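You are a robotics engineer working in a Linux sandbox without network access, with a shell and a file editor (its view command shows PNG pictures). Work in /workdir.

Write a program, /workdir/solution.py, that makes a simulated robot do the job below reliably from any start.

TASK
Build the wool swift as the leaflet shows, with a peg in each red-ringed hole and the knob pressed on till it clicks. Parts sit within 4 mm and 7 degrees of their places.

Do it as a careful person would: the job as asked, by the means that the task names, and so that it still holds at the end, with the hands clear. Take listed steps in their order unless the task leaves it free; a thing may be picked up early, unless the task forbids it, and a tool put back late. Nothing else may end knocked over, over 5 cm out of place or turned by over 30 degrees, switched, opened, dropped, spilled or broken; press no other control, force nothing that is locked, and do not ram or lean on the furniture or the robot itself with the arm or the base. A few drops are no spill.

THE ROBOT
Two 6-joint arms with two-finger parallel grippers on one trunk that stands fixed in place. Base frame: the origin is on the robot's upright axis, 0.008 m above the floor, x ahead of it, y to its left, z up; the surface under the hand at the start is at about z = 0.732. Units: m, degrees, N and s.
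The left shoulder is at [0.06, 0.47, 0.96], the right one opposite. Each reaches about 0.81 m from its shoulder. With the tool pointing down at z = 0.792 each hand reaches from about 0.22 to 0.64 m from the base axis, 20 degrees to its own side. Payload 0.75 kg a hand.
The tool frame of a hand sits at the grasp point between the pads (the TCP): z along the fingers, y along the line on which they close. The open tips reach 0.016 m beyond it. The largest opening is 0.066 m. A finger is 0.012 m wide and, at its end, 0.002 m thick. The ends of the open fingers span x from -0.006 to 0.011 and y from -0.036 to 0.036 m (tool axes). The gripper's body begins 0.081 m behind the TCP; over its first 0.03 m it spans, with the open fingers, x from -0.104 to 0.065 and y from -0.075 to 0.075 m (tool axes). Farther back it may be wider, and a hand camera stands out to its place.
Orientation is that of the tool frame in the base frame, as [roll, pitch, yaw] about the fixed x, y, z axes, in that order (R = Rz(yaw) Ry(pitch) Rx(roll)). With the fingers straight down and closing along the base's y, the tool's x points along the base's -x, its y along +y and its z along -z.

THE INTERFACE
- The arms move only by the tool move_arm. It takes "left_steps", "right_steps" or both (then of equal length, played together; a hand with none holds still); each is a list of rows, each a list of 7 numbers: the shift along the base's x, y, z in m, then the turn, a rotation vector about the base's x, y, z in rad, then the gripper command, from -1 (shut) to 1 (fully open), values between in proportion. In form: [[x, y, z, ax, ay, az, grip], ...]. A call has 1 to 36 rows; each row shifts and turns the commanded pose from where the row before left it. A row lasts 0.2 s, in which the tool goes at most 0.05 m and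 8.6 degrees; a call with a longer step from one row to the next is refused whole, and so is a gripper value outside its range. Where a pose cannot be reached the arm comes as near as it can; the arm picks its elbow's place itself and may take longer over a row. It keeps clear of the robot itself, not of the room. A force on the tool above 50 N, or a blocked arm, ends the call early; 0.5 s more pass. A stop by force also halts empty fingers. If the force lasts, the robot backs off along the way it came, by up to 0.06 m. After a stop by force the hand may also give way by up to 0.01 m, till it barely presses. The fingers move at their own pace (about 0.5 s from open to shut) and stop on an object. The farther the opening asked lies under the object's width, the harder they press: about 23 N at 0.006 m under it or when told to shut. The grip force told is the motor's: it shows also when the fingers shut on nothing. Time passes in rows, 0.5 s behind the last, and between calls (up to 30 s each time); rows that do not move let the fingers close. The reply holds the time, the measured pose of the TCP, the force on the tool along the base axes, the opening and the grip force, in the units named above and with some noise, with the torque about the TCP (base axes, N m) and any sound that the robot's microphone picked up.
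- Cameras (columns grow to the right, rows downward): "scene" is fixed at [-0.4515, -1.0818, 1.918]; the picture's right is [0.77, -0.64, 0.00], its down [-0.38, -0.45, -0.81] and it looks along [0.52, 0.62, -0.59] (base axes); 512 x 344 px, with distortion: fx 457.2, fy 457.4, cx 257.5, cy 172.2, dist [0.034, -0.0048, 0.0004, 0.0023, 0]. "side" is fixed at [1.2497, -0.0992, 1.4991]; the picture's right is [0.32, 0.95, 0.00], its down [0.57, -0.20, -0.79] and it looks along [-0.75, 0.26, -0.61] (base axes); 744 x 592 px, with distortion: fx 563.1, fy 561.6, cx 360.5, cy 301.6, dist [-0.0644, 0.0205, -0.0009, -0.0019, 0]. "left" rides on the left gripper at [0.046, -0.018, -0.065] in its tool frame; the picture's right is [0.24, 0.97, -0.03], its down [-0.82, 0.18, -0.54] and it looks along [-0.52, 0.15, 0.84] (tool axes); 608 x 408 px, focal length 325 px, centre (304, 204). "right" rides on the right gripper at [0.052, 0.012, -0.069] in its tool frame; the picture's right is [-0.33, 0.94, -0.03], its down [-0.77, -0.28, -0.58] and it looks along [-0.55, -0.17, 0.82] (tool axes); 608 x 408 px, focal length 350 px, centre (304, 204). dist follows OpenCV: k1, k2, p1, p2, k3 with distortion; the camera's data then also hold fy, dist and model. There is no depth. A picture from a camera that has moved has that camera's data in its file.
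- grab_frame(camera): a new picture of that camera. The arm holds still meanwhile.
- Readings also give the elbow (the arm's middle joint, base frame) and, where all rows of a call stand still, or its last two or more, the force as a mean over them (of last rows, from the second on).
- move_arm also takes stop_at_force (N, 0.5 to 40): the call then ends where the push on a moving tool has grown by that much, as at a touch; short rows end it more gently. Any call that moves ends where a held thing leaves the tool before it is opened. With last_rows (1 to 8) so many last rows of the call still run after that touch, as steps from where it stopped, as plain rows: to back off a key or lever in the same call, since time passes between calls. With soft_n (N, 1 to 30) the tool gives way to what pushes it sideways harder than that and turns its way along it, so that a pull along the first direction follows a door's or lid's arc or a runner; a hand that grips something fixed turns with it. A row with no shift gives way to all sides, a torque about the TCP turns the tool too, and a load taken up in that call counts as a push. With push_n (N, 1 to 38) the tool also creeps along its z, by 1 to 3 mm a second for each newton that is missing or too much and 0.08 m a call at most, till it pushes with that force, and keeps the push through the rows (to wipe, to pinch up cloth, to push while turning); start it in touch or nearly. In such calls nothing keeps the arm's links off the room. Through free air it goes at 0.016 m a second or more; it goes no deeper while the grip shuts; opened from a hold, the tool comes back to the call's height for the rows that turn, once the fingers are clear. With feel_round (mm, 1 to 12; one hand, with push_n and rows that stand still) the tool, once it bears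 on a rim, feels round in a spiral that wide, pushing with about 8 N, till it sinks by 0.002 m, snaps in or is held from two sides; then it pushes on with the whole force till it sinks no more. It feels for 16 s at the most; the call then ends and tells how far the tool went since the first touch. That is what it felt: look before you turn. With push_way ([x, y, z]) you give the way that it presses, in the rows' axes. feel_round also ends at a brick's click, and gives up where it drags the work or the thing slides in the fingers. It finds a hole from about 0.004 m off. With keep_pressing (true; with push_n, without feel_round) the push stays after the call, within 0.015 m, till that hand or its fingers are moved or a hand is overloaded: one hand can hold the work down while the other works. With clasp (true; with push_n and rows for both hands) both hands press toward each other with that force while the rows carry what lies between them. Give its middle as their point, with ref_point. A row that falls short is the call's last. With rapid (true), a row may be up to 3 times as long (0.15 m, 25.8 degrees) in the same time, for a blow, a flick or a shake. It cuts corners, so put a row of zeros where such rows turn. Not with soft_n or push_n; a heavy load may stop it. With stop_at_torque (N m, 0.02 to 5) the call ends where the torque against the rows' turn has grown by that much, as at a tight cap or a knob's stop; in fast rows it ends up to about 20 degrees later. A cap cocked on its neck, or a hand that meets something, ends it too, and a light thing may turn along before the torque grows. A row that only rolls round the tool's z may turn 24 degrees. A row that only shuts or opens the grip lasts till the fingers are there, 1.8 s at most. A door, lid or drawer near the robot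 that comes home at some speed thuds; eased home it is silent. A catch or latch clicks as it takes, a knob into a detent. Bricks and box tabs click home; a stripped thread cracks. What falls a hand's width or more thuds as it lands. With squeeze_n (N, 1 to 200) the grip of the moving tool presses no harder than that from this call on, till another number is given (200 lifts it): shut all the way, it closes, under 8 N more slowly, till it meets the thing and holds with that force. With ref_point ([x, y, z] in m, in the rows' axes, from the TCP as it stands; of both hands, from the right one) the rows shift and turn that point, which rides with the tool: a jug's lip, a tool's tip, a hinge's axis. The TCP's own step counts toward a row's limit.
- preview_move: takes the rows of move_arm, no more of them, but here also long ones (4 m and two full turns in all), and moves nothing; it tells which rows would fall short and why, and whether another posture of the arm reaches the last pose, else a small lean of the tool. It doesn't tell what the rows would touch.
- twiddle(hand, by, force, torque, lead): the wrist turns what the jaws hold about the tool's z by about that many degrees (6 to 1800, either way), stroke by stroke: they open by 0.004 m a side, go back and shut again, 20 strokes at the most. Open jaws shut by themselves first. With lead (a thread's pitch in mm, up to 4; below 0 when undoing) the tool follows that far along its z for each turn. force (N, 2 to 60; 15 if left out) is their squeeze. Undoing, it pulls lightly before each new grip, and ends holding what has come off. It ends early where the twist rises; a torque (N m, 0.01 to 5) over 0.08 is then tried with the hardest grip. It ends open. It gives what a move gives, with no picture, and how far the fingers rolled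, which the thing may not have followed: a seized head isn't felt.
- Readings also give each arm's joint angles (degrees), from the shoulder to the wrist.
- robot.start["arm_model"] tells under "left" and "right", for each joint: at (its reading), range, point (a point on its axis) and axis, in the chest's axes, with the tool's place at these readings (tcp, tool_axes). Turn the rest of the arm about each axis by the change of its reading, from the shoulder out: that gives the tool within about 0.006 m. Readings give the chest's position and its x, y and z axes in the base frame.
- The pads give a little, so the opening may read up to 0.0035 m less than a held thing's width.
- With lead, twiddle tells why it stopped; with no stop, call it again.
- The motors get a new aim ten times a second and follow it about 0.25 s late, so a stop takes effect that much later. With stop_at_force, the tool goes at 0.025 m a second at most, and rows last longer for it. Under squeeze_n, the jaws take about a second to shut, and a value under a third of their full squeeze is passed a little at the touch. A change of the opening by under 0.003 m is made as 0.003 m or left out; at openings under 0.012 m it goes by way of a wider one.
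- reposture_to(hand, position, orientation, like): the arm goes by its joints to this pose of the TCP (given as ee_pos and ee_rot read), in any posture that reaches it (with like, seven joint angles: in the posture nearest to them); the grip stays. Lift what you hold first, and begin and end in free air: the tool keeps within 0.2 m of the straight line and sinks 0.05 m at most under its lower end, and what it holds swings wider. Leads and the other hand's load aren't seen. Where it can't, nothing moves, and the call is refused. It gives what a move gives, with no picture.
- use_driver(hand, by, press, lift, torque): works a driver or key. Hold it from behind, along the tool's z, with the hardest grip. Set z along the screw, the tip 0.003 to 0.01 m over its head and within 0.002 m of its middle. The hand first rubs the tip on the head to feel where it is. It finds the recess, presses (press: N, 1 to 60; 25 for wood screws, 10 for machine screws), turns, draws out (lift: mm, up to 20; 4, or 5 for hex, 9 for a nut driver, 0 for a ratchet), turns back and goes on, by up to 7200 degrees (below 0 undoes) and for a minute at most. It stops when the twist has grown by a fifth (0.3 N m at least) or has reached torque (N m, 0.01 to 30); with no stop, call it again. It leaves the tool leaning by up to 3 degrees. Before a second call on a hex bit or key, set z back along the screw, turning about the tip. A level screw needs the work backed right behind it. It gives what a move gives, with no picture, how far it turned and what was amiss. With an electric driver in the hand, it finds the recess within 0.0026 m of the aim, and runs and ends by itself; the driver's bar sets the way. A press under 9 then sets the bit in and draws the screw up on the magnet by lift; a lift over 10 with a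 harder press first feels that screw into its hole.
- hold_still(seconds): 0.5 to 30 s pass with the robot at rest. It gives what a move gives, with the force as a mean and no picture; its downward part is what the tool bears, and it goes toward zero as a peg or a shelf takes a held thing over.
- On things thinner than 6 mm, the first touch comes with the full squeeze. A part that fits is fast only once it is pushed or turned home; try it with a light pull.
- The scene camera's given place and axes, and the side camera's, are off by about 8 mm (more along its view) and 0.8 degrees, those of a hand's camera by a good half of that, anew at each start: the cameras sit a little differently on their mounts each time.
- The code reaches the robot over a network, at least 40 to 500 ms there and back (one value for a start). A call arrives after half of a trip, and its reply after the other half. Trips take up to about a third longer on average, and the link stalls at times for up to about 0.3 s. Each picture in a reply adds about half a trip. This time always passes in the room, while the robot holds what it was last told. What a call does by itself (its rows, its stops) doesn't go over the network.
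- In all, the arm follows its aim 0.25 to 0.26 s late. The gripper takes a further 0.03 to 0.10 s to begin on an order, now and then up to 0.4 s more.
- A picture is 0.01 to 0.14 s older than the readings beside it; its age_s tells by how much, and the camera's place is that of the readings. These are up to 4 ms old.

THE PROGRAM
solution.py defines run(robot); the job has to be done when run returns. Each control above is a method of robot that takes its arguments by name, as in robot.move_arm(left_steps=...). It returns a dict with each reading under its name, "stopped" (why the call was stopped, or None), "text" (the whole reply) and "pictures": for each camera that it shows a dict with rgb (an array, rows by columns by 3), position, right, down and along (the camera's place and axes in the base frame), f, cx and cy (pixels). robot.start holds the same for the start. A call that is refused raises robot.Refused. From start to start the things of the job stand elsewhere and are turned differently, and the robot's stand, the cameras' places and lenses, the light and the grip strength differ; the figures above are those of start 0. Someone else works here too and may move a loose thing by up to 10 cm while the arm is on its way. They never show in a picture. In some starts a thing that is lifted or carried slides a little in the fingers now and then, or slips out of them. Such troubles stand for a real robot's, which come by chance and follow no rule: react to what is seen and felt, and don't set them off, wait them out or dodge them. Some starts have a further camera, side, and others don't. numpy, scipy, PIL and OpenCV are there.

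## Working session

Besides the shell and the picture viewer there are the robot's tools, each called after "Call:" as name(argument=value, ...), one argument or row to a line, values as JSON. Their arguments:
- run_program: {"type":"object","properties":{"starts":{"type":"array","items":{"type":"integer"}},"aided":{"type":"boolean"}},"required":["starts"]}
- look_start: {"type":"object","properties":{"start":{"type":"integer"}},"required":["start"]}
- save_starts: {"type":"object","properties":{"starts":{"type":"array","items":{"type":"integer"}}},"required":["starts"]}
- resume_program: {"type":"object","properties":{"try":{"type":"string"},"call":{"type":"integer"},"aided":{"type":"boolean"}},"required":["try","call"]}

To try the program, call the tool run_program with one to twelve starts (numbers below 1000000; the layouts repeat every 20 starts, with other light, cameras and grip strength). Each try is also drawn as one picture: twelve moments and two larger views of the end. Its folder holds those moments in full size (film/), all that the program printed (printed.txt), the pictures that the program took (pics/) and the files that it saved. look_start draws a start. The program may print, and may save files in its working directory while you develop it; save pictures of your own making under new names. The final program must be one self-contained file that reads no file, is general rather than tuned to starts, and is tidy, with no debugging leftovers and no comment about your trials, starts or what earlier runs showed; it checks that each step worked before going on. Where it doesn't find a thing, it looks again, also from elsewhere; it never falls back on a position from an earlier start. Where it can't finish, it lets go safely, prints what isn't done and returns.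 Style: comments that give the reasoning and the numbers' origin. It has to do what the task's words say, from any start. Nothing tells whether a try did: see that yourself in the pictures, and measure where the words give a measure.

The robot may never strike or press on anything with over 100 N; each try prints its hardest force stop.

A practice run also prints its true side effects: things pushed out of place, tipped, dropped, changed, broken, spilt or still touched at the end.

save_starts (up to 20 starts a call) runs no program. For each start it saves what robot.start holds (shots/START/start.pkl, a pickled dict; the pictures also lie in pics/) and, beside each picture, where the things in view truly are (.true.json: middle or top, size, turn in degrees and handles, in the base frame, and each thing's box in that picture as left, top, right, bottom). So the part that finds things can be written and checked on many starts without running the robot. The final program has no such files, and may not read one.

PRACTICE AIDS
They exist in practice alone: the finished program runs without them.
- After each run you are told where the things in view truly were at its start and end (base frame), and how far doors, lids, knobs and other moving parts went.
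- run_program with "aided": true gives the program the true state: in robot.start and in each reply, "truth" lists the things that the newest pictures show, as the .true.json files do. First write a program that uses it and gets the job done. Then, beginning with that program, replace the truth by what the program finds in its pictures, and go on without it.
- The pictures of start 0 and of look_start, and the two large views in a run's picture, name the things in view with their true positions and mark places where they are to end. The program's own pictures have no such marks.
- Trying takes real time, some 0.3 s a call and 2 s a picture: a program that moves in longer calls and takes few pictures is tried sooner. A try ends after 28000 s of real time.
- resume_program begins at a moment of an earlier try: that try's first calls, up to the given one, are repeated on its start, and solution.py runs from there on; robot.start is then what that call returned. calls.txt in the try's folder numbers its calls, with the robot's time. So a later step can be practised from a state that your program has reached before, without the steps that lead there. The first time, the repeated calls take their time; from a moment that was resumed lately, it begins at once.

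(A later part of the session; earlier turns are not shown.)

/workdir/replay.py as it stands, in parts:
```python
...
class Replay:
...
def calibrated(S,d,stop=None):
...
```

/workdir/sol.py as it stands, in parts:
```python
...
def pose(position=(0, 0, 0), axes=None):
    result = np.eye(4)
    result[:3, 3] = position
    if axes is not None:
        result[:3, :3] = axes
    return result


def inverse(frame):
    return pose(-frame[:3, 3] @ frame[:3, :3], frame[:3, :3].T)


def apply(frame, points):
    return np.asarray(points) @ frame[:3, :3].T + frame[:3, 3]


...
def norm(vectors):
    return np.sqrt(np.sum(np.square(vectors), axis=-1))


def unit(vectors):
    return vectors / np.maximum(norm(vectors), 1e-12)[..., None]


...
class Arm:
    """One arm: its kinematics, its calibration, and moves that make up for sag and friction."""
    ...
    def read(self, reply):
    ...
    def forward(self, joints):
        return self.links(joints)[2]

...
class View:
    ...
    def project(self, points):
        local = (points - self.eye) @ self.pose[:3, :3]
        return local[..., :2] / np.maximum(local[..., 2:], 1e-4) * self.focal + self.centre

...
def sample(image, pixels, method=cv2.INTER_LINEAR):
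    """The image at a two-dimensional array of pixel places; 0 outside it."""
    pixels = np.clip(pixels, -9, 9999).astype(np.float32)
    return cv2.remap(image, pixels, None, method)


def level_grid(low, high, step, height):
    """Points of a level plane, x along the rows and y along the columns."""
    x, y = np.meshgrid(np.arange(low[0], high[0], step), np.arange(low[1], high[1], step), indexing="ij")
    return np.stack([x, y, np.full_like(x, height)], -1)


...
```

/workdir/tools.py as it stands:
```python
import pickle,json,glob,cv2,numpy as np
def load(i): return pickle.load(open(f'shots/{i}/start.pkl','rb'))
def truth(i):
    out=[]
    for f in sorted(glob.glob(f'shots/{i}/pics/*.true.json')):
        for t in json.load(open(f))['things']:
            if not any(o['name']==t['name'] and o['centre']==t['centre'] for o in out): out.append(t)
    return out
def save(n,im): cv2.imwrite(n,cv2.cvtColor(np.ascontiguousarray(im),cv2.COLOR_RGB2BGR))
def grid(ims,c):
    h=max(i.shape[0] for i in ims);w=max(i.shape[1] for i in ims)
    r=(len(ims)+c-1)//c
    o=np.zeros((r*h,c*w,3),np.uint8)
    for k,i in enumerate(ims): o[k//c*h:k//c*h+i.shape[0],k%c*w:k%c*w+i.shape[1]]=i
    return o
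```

View /workdir/v/a.png

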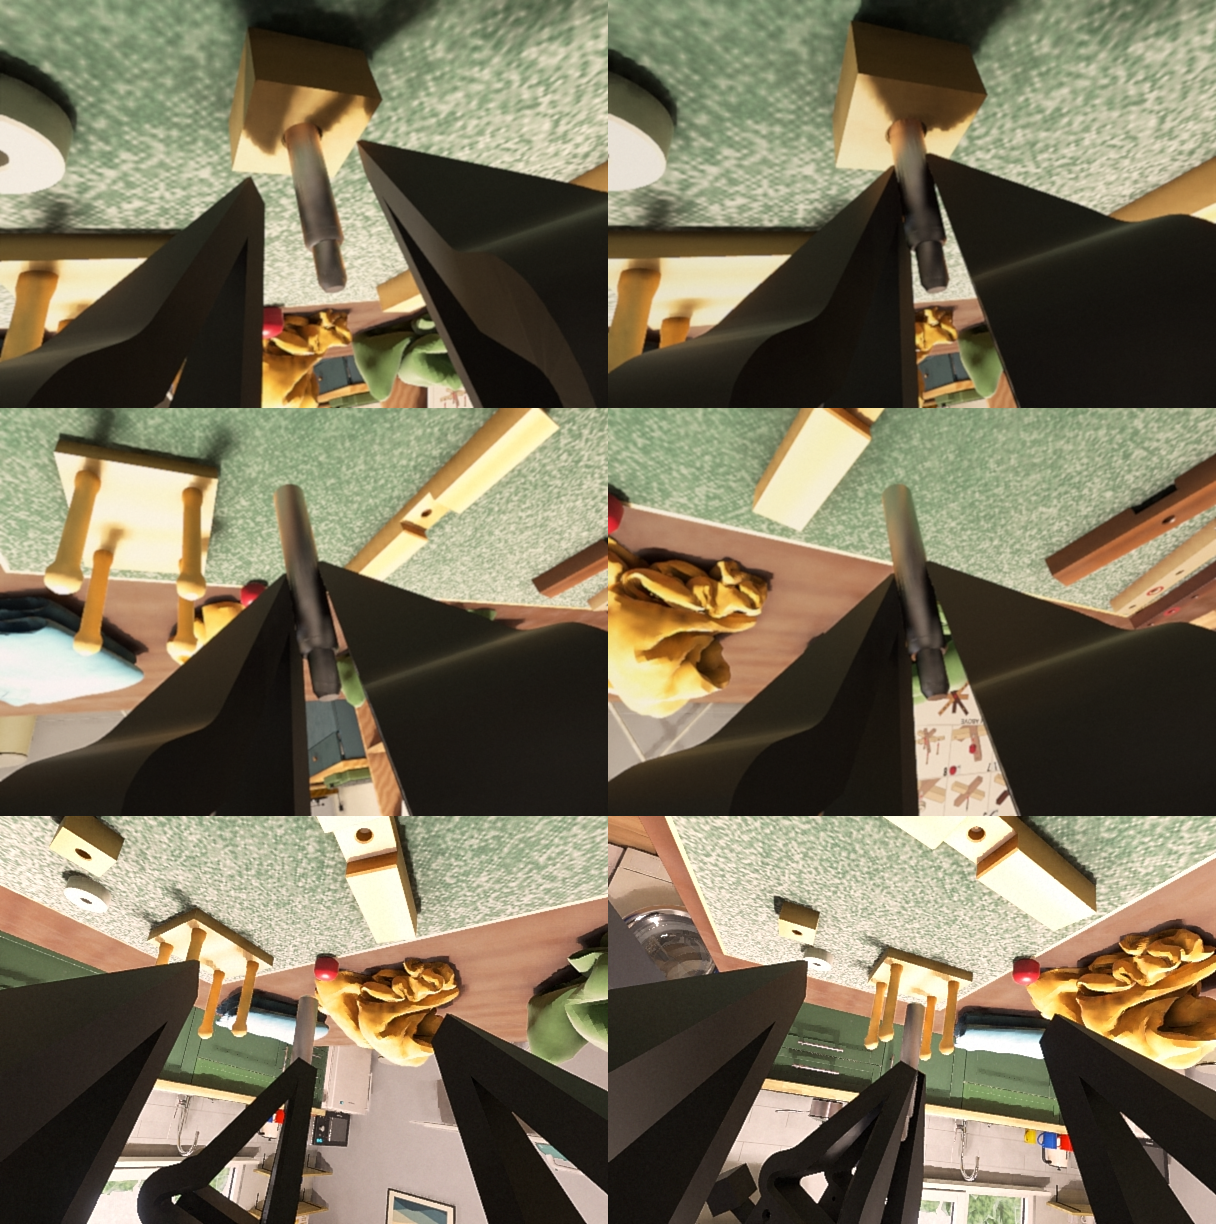

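```bash
cd /workdir && export OMP_NUM_THREADS=1 && cat > m1.py <<'E'
import sol as S, numpy as np, cv2
from replay import *
from tools import *
arms,V,z=calibrated(S,'006_start0'); L,R=arms
def side(v,base,axis,w,h0,h1,res=0.125):
    r=S.unit(np.cross(base-v.eye,axis))
    a=np.arange(-w,w,res); b=np.arange(h1,h0,-res)
    P=base+(a[None,:,None]*r+b[:,None,None]*axis)*1e-3
    im=S.sample(v.rgb,v.project(P),cv2.INTER_CUBIC).copy()
    for x in range(-w,w+1,5):
        c=int((x+w)/res); im[::6,min(c,im.shape[1]-1)]=(0,0,255) if x else (255,0,0)
    for y in range(h0,h1+1,5):
        c=min(int((h1-y)/res),im.shape[0]-1); im[c,::6]=(0,0,255)
        if y%10==0: cv2.putText(im,str(y),(0,c),0,.45,(255,0,255),1)
    return im
ims=[]
for k,(name,h,w,top) in enumerate((('sp',48,15,75),('bush',21,25,25),('knob',21,25,35),('peg',60,15,110))):
    vs=V[28+6*k:34+6*k]
    tool=lambda v:R.forward(v.state['right'][0]+R.zero_error)
    g=tool(vs[1]); hold=S.inverse(g)@S.pose([g[0,3],g[1,3],z+(0.001 if k==3 else 0)])
    row=[]
    for v in [vs[0],vs[3],vs[4],vs[5]]:
        P=tool(v)@hold
        row.append(side(v,P[:3,3],P[:3,2],w,-10,top))
    ims.append(grid(row,4))
save('v/a.png',ims[0]);save('v/b.png',grid(ims[1:3],1));save('v/c.png',ims[3])
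E
python m1.py
```

```text
(no output)
```

View /workdir/v/a.png

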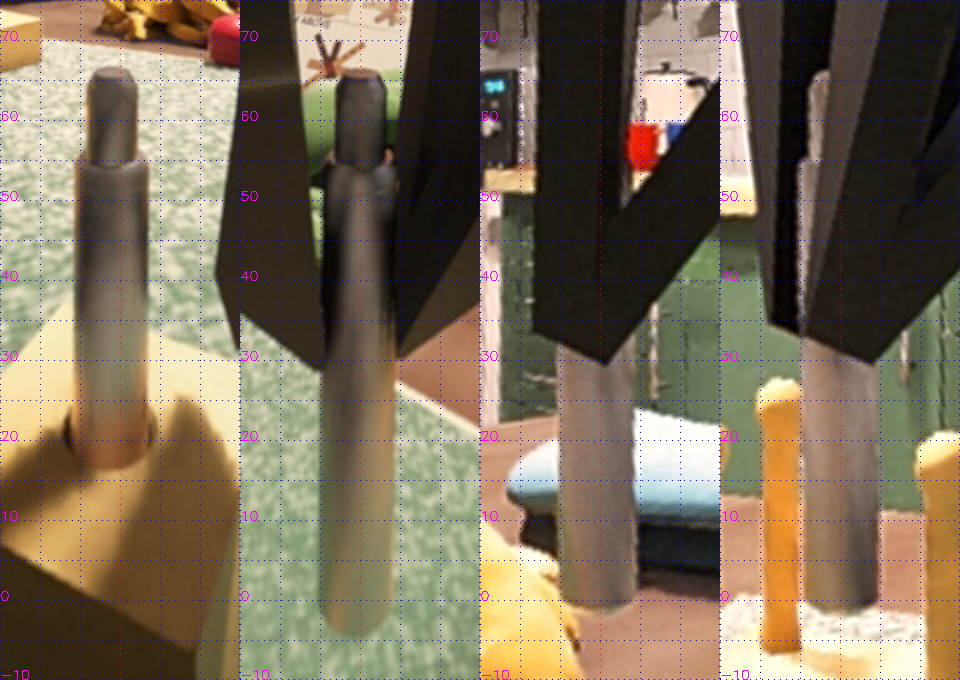

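View /workdir/v/b.png

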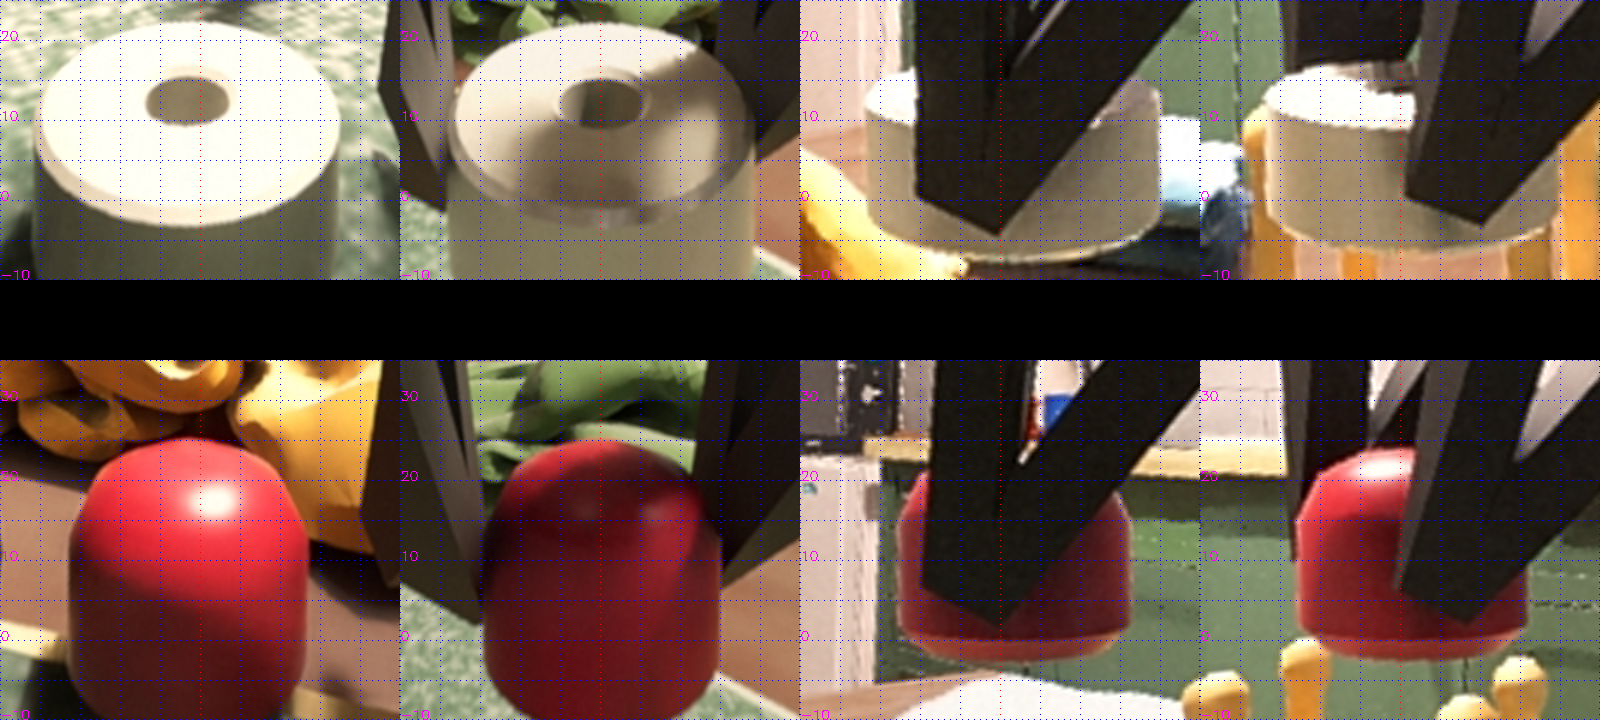

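View /workdir/v/c.png

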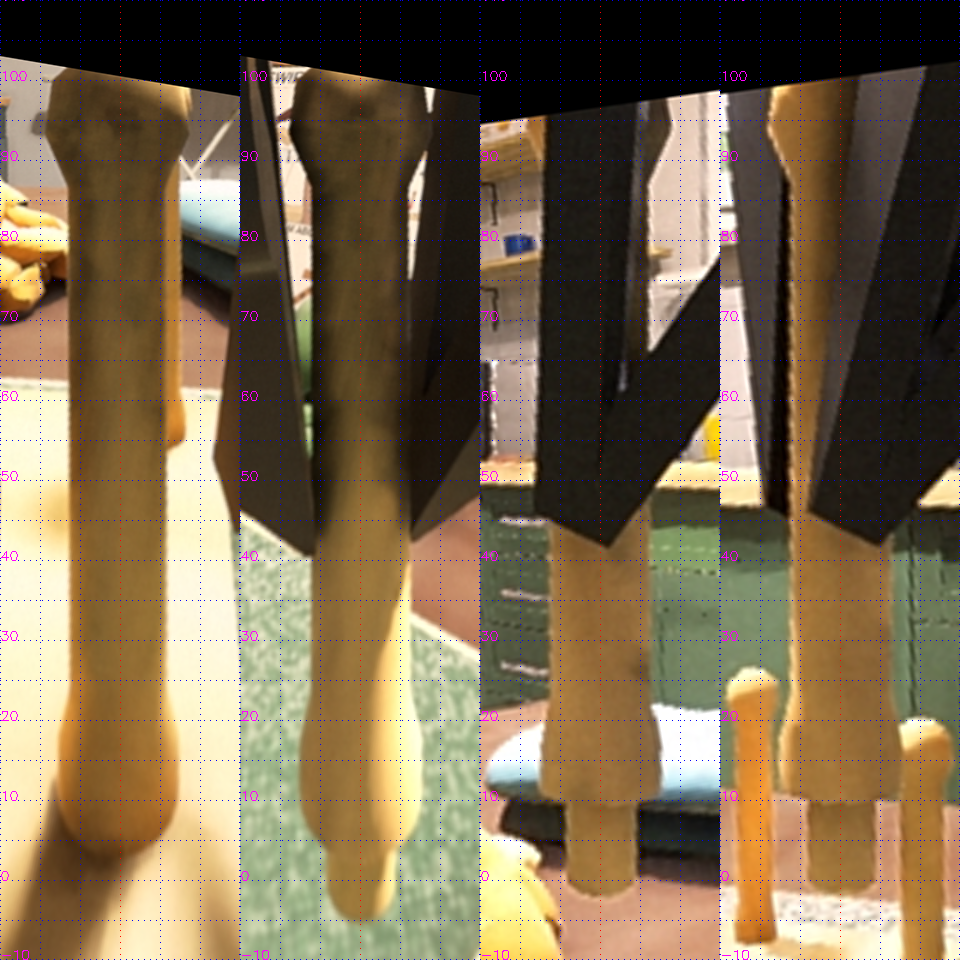

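```bash
cd /workdir && export OMP_NUM_THREADS=1
ls runs/006_start0/film; grep -n "REPLY" runs/006_start0/trace.txt | cut -c1-330; python - <<'E'
from tools import *
ims=[]
for i in (0,1,2,3,4,5,6,7):
    s=load(i)
    if 'side' in s['pictures']: ims.append(cv2.resize(s['pictures']['side']['rgb'][0:330,60:700],None,fx=1.2,fy=1.2,interpolation=cv2.INTER_CUBIC))
save('v/a.png',grid(ims[:4],2))
E
```

```text
00_0s.png
01_20s.png
02_37s.png
03_65s.png
04_84s.png
05_104s.png
06_133s.png
07_160s.png
08_189s.png
09_236s.png
10_279s.png
11_316s.png
9:[101] REPLY move_arm None ["right hand out of reach, approached as far as the arm can: row 3 (row 3: the arm can't take that pose from this posture; short by 0.006 m and 0.0 degrees)"]
```

View /workdir/v/a.png

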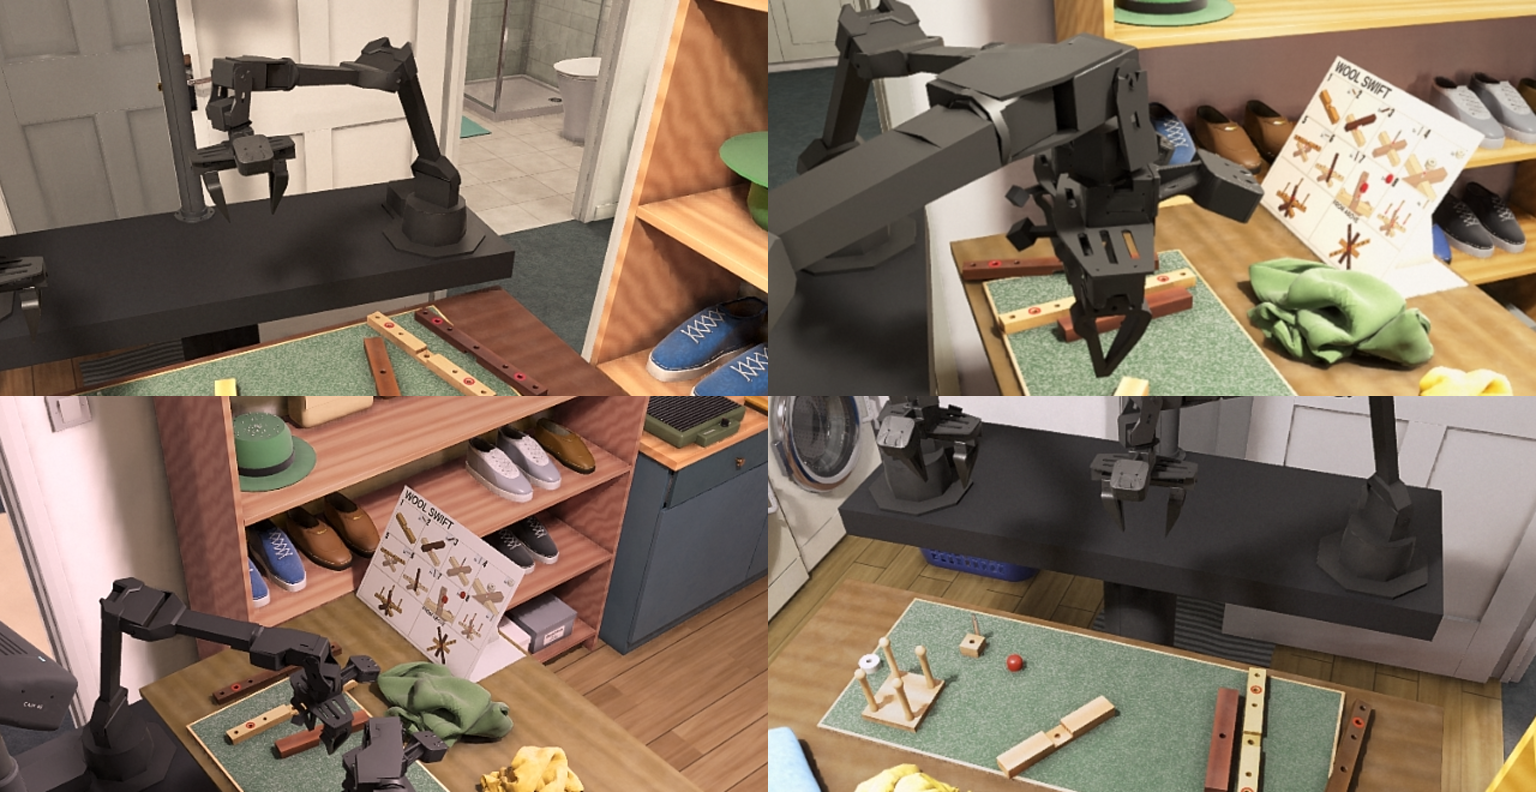

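```bash
cd /workdir && export OMP_NUM_THREADS=1 && cat > m2.py <<'E'
import sol as S, numpy as np, cv2, itertools
from tools import *
from replay import *
class R: pass
def proj(p,P):
    A=np.array([p['right'],p['down'],p['along']]); K=np.array([[p['f'],0,p['cx']],[0,p.get('fy',p['f']),p['cy']],[0,0,1]])
    return cv2.projectPoints((np.asarray(P,float)-p['position'])@A.T,np.zeros(3),np.zeros(3),K,np.array(p.get('dist',[0]*5),float))[0][:,0]
def box(im,p,T,lo,hi,col,k):
    C=np.array(list(itertools.product(*zip(lo,hi))))*1e-3; U=proj(p,S.apply(T,C))*k
    for a,b in itertools.combinations(range(8),2):
        if bin(a^b).count('1')==1: cv2.line(im,tuple(U[a].astype(int)),tuple(U[b].astype(int)),col,1,cv2.LINE_AA)
ims=[]
for i in range(20):
    s=load(i)
    if 'side' not in s['pictures']: continue
    r=R(); r.start=s; p=s['pictures']['side']
    for h in('left','right'):
        a=S.Arm(r,h); T=a.tool; d=S.norm(T[:3,3]-p['position']); k=d*2.0
        c=proj(p,[S.apply(T,[0,0,-.1])])[0]
        if not(60<c[0]<p['rgb'].shape[1]-60 and 60<c[1]<p['rgb'].shape[0]-60): continue
        im=cv2.resize((255*(p['rgb']/255)**.6).astype(np.uint8),None,fx=k,fy=k,interpolation=cv2.INTER_CUBIC)
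        box(im,p,T,(-42,-76,-150),(42,76,-81),(255,0,0),k);box(im,p,T,(-115,-25,-160),(-40,25,-90),(0,255,0),k);box(im,p,T,(-35,-35,-240),(35,35,-150),(0,0,255),k)
        box(im,p,np.eye(4),(-150,-560,793),(150,560,833),(255,255,0),k)
        ims.append((abs(S.unit(T[:3,3]-p['position'])[1]),cv2.getRectSubPix(im,(380,420),tuple(c*k))))
ims.sort(key=lambda t:-t[0]); save('v/a.png',grid([i for _,i in ims[:6]+ims[-2:]],4))
R=Replay('006_start0'); a=S.Arm(R,'right')
for i in(98,99,100,101,102):
    n,k,r=R.log[i]
    if n=='move_arm': a.read(r); print(i,len(k['right_steps']),np.array(k['right_steps'][0])*1000,a.joints/S.DEG,a.read_pose[:3,3])
print(np.array(R.log[100][1]['right_steps'])*1000)
E
python m2.py
```

```text
98 4 [    0.     0.     0.     0.     0.     0. -1000.] [  26.73   19.86  138.24  170.07    2.74 -170.24] [ 0.37 -0.31  0.76]
100 6 [   -1.1     -0.76     6.94    -1.67    -0.13    -1.35 -1000.  ] [  26.87   18.11  138.39 -178.69    0.3   178.48] [ 0.37 -0.31  0.77]
101 8 [    4.15     1.49    19.89     2.62   -10.48    -1.45 -1000.  ] [ 26.95  -4.06 133.33  -1.91  26.85   2.29] [ 0.37 -0.31  0.89]
[[   -1.1     -0.76     6.94    -1.67    -0.13    -1.35 -1000.  ]
 [   -0.02    -0.05     6.03    -0.2     -2.47    -0.16 -1000.  ]
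 [   -0.95    -0.45     5.53    -2.43     2.63    -0.01 -1000.  ]
 [    0.03    -0.16     6.03    -0.68    -2.71    -0.45 -1000.  ]
 [   -0.      -0.09     6.03    -0.34    -2.57    -0.3  -1000.  ]
 [    0.       0.       0.       0.       0.       0.   -1000.  ]]
```

View /workdir/v/a.png

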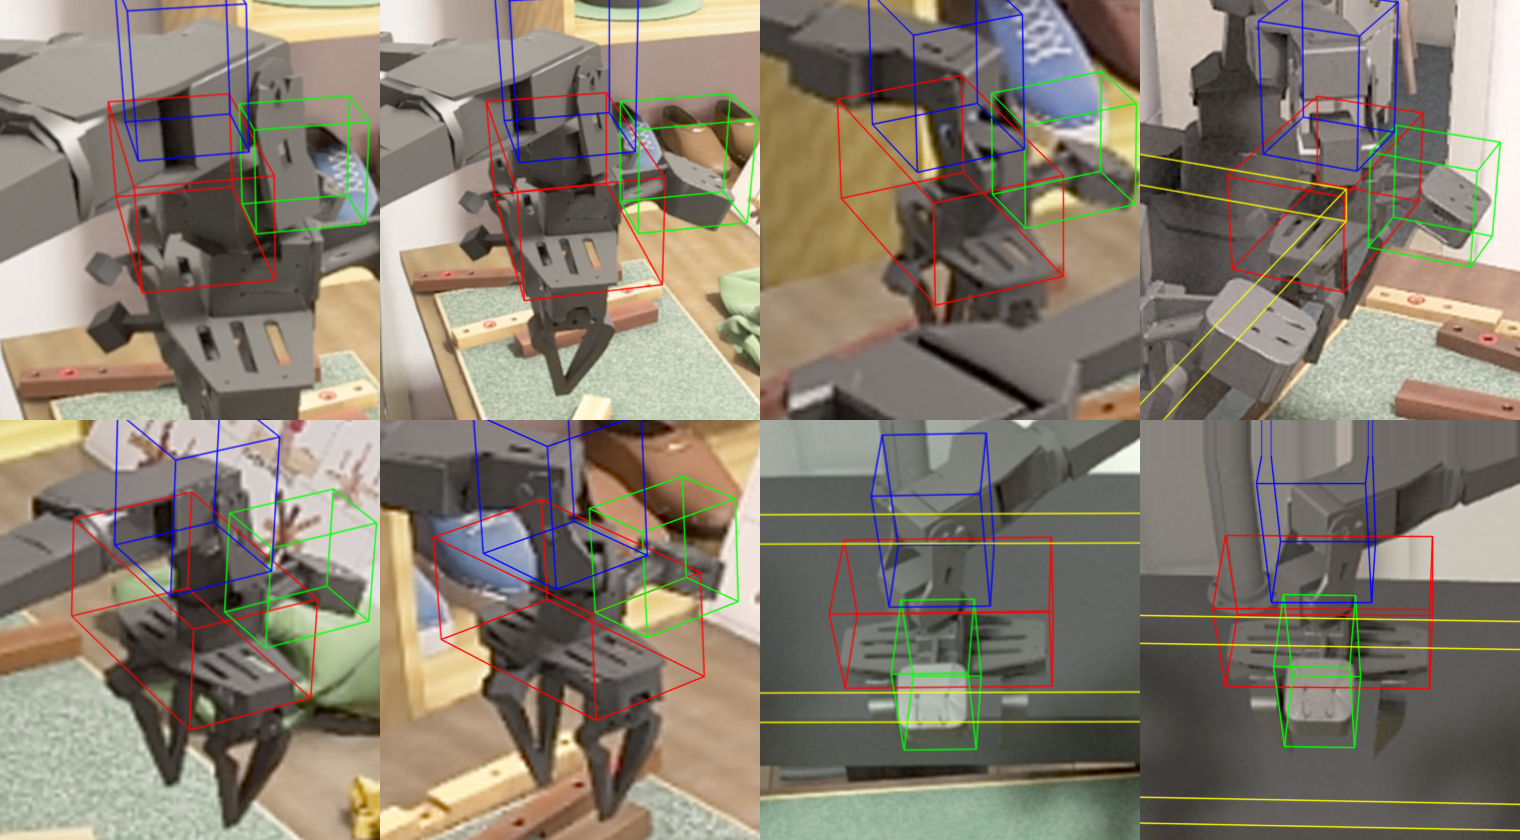

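```bash
cd /workdir && export OMP_NUM_THREADS=1 && cat > m3.py <<'E'
import sol as S, numpy as np, cv2, itertools
from tools import *
def proj(p,P):
    A=np.array([p['right'],p['down'],p['along']]); K=np.array([[p['f'],0,p['cx']],[0,p.get('fy',p['f']),p['cy']],[0,0,1]])
    return cv2.projectPoints((np.asarray(P,float).reshape(-1,3)-p['position'])@A.T,np.zeros(3),np.zeros(3),K,np.array(p.get('dist',[0]*5),float))[0].reshape(P.shape[:-1]+(2,))
G=S.level_grid((-.15,-.75),(.3,.75),.002,.833); M=[];M2=[]
y,z=np.meshgrid(np.arange(-.75,.75,.002),np.arange(.9,.7,-.002)); G2=np.stack([0*y+.18,y,z],-1)
for i in range(20):
    s=load(i)
    for c in('side','scene'):
        if c in s['pictures']:
            p=s['pictures'][c]; m=S.sample(p['rgb'].astype(np.float32)+1,proj(p,G)); m[m<1]=np.nan; M.append(m)
            if p['position'][0]>.5: m=S.sample(p['rgb'].astype(np.float32)+1,proj(p,G2)); m[m<1]=np.nan; M2.append(m)
    print(i,[ (t['name'][:7],round(t['centre'][0]-abs(np.cos(t['yaw']*S.DEG))*t['size'][0]/2,3)) for t in truth(i) if t['name'] in('swift arm',)],[(t['centre'][:2],t['yaw']) for t in truth(i) if t['name'] in('swift foot','green work board')])
o=[]
for m in (M,M2):
    im=cv2.resize((255*(np.nan_to_num(np.nanmedian(m,0))/256)**.6).astype(np.uint8),None,fx=2,fy=2); im[::50,::5]=(255,0,0); im[::5,::50]=(255,0,0); o.append(im)
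save('v/a.png',np.vstack(o))
E
python m3.py 2>/dev/null
```

```text
0 [('swift a', np.float64(0.198)), ('swift a', np.float64(0.213))] [([0.421, -0.043], -8.0), ([0.389, 0.02], -85.0)]
1 [('swift a', np.float64(0.276)), ('swift a', np.float64(0.229))] [([0.387, 0.004], -119.0), ([0.476, 0.036], -83.0)]
2 [('swift a', np.float64(0.289)), ('swift a', np.float64(0.328))] [([0.355, 0.055], 168.0), ([0.411, 0.132], -90.0)]
3 [('swift a', np.float64(0.326)), ('swift a', np.float64(0.348))] [([0.563, 0.009], 145.0), ([0.483, 0.032], -92.0)]
4 [('swift a', np.float64(0.394)), ('swift a', np.float64(0.356))] [([0.554, -0.016], -21.0), ([0.5, -0.06], -93.0)]
5 [('swift a', np.float64(0.325)), ('swift a', np.float64(0.35))] [([0.526, 0.096], -13.0), ([0.472, 0.052], -91.0)]
6 [('swift a', np.float64(0.327)), ('swift a', np.float64(0.341))] [([0.411, 0.025], 178.0), ([0.468, -0.012], -94.0)]
7 [('swift a', np.float64(0.26)), ('swift a', np.float64(0.335))] [([0.341, 0.112], -132.0), ([0.437, 0.009], -86.0)]
8 [('swift a', np.float64(0.37)), ('swift a', np.float64(0.369))] [([0.478, -0.116], -142.0), ([0.522, -0.072], -93.0)]
9 [('swift a', np.float64(0.38)), ('swift a', np.float64(0.405))] [([0.595, 0.136], 32.0), ([0.545, 0.03], -91.0)]
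10 [('swift a', np.float64(0.257)), ('swift a', np.float64(0.236))] [([0.501, 0.102], -136.0), ([0.436, 0.133], -84.0)]
11 [('swift a', np.float64(0.223)), ('swift a', np.float64(0.245))] [([0.484, 0.023], -112.0), ([0.379, 0.126], -86.0)]
12 [('swift a', np.float64(0.326)), ('swift a', np.float64(0.387))] [([0.348, 0.038], 85.0), ([0.471, 0.019], -90.0)]
13 [('swift a', np.float64(0.338)), ('swift a', np.float64(0.357))] [([0.424, 0.102], -1.0), ([0.497, 0.126], -90.0)]
14 [('swift a', np.float64(0.324)), ('swift a', np.float64(0.422))] [([0.491, 0.09], 90.0), ([0.492, 0.054], -92.0)]
15 [('swift a', np.float64(0.423)), ('swift a', np.float64(0.475))] [([0.46, -0.06], 24.0), ([0.547, -0.017], -94.0)]
16 [('swift a', np.float64(0.342)), ('swift a', np.float64(0.449))] [([0.462, -0.069], 73.0), ([0.483, -0.1], -96.0)]
17 [('swift a', np.float64(0.23)), ('swift a', np.float64(0.333))] [([0.462, 0.069], 42.0), ([0.39, -0.01], -91.0)]
18 [('swift a', np.float64(0.31)), ('swift a', np.float64(0.306))] [([0.41, -0.007], -17.0), ([0.493, 0.009], -85.0)]
19 [('swift a', np.float64(0.193)), ('swift a', np.float64(0.225))] [([0.457, 0.122], -99.0), ([0.353, 0.082], -86.0)]
```

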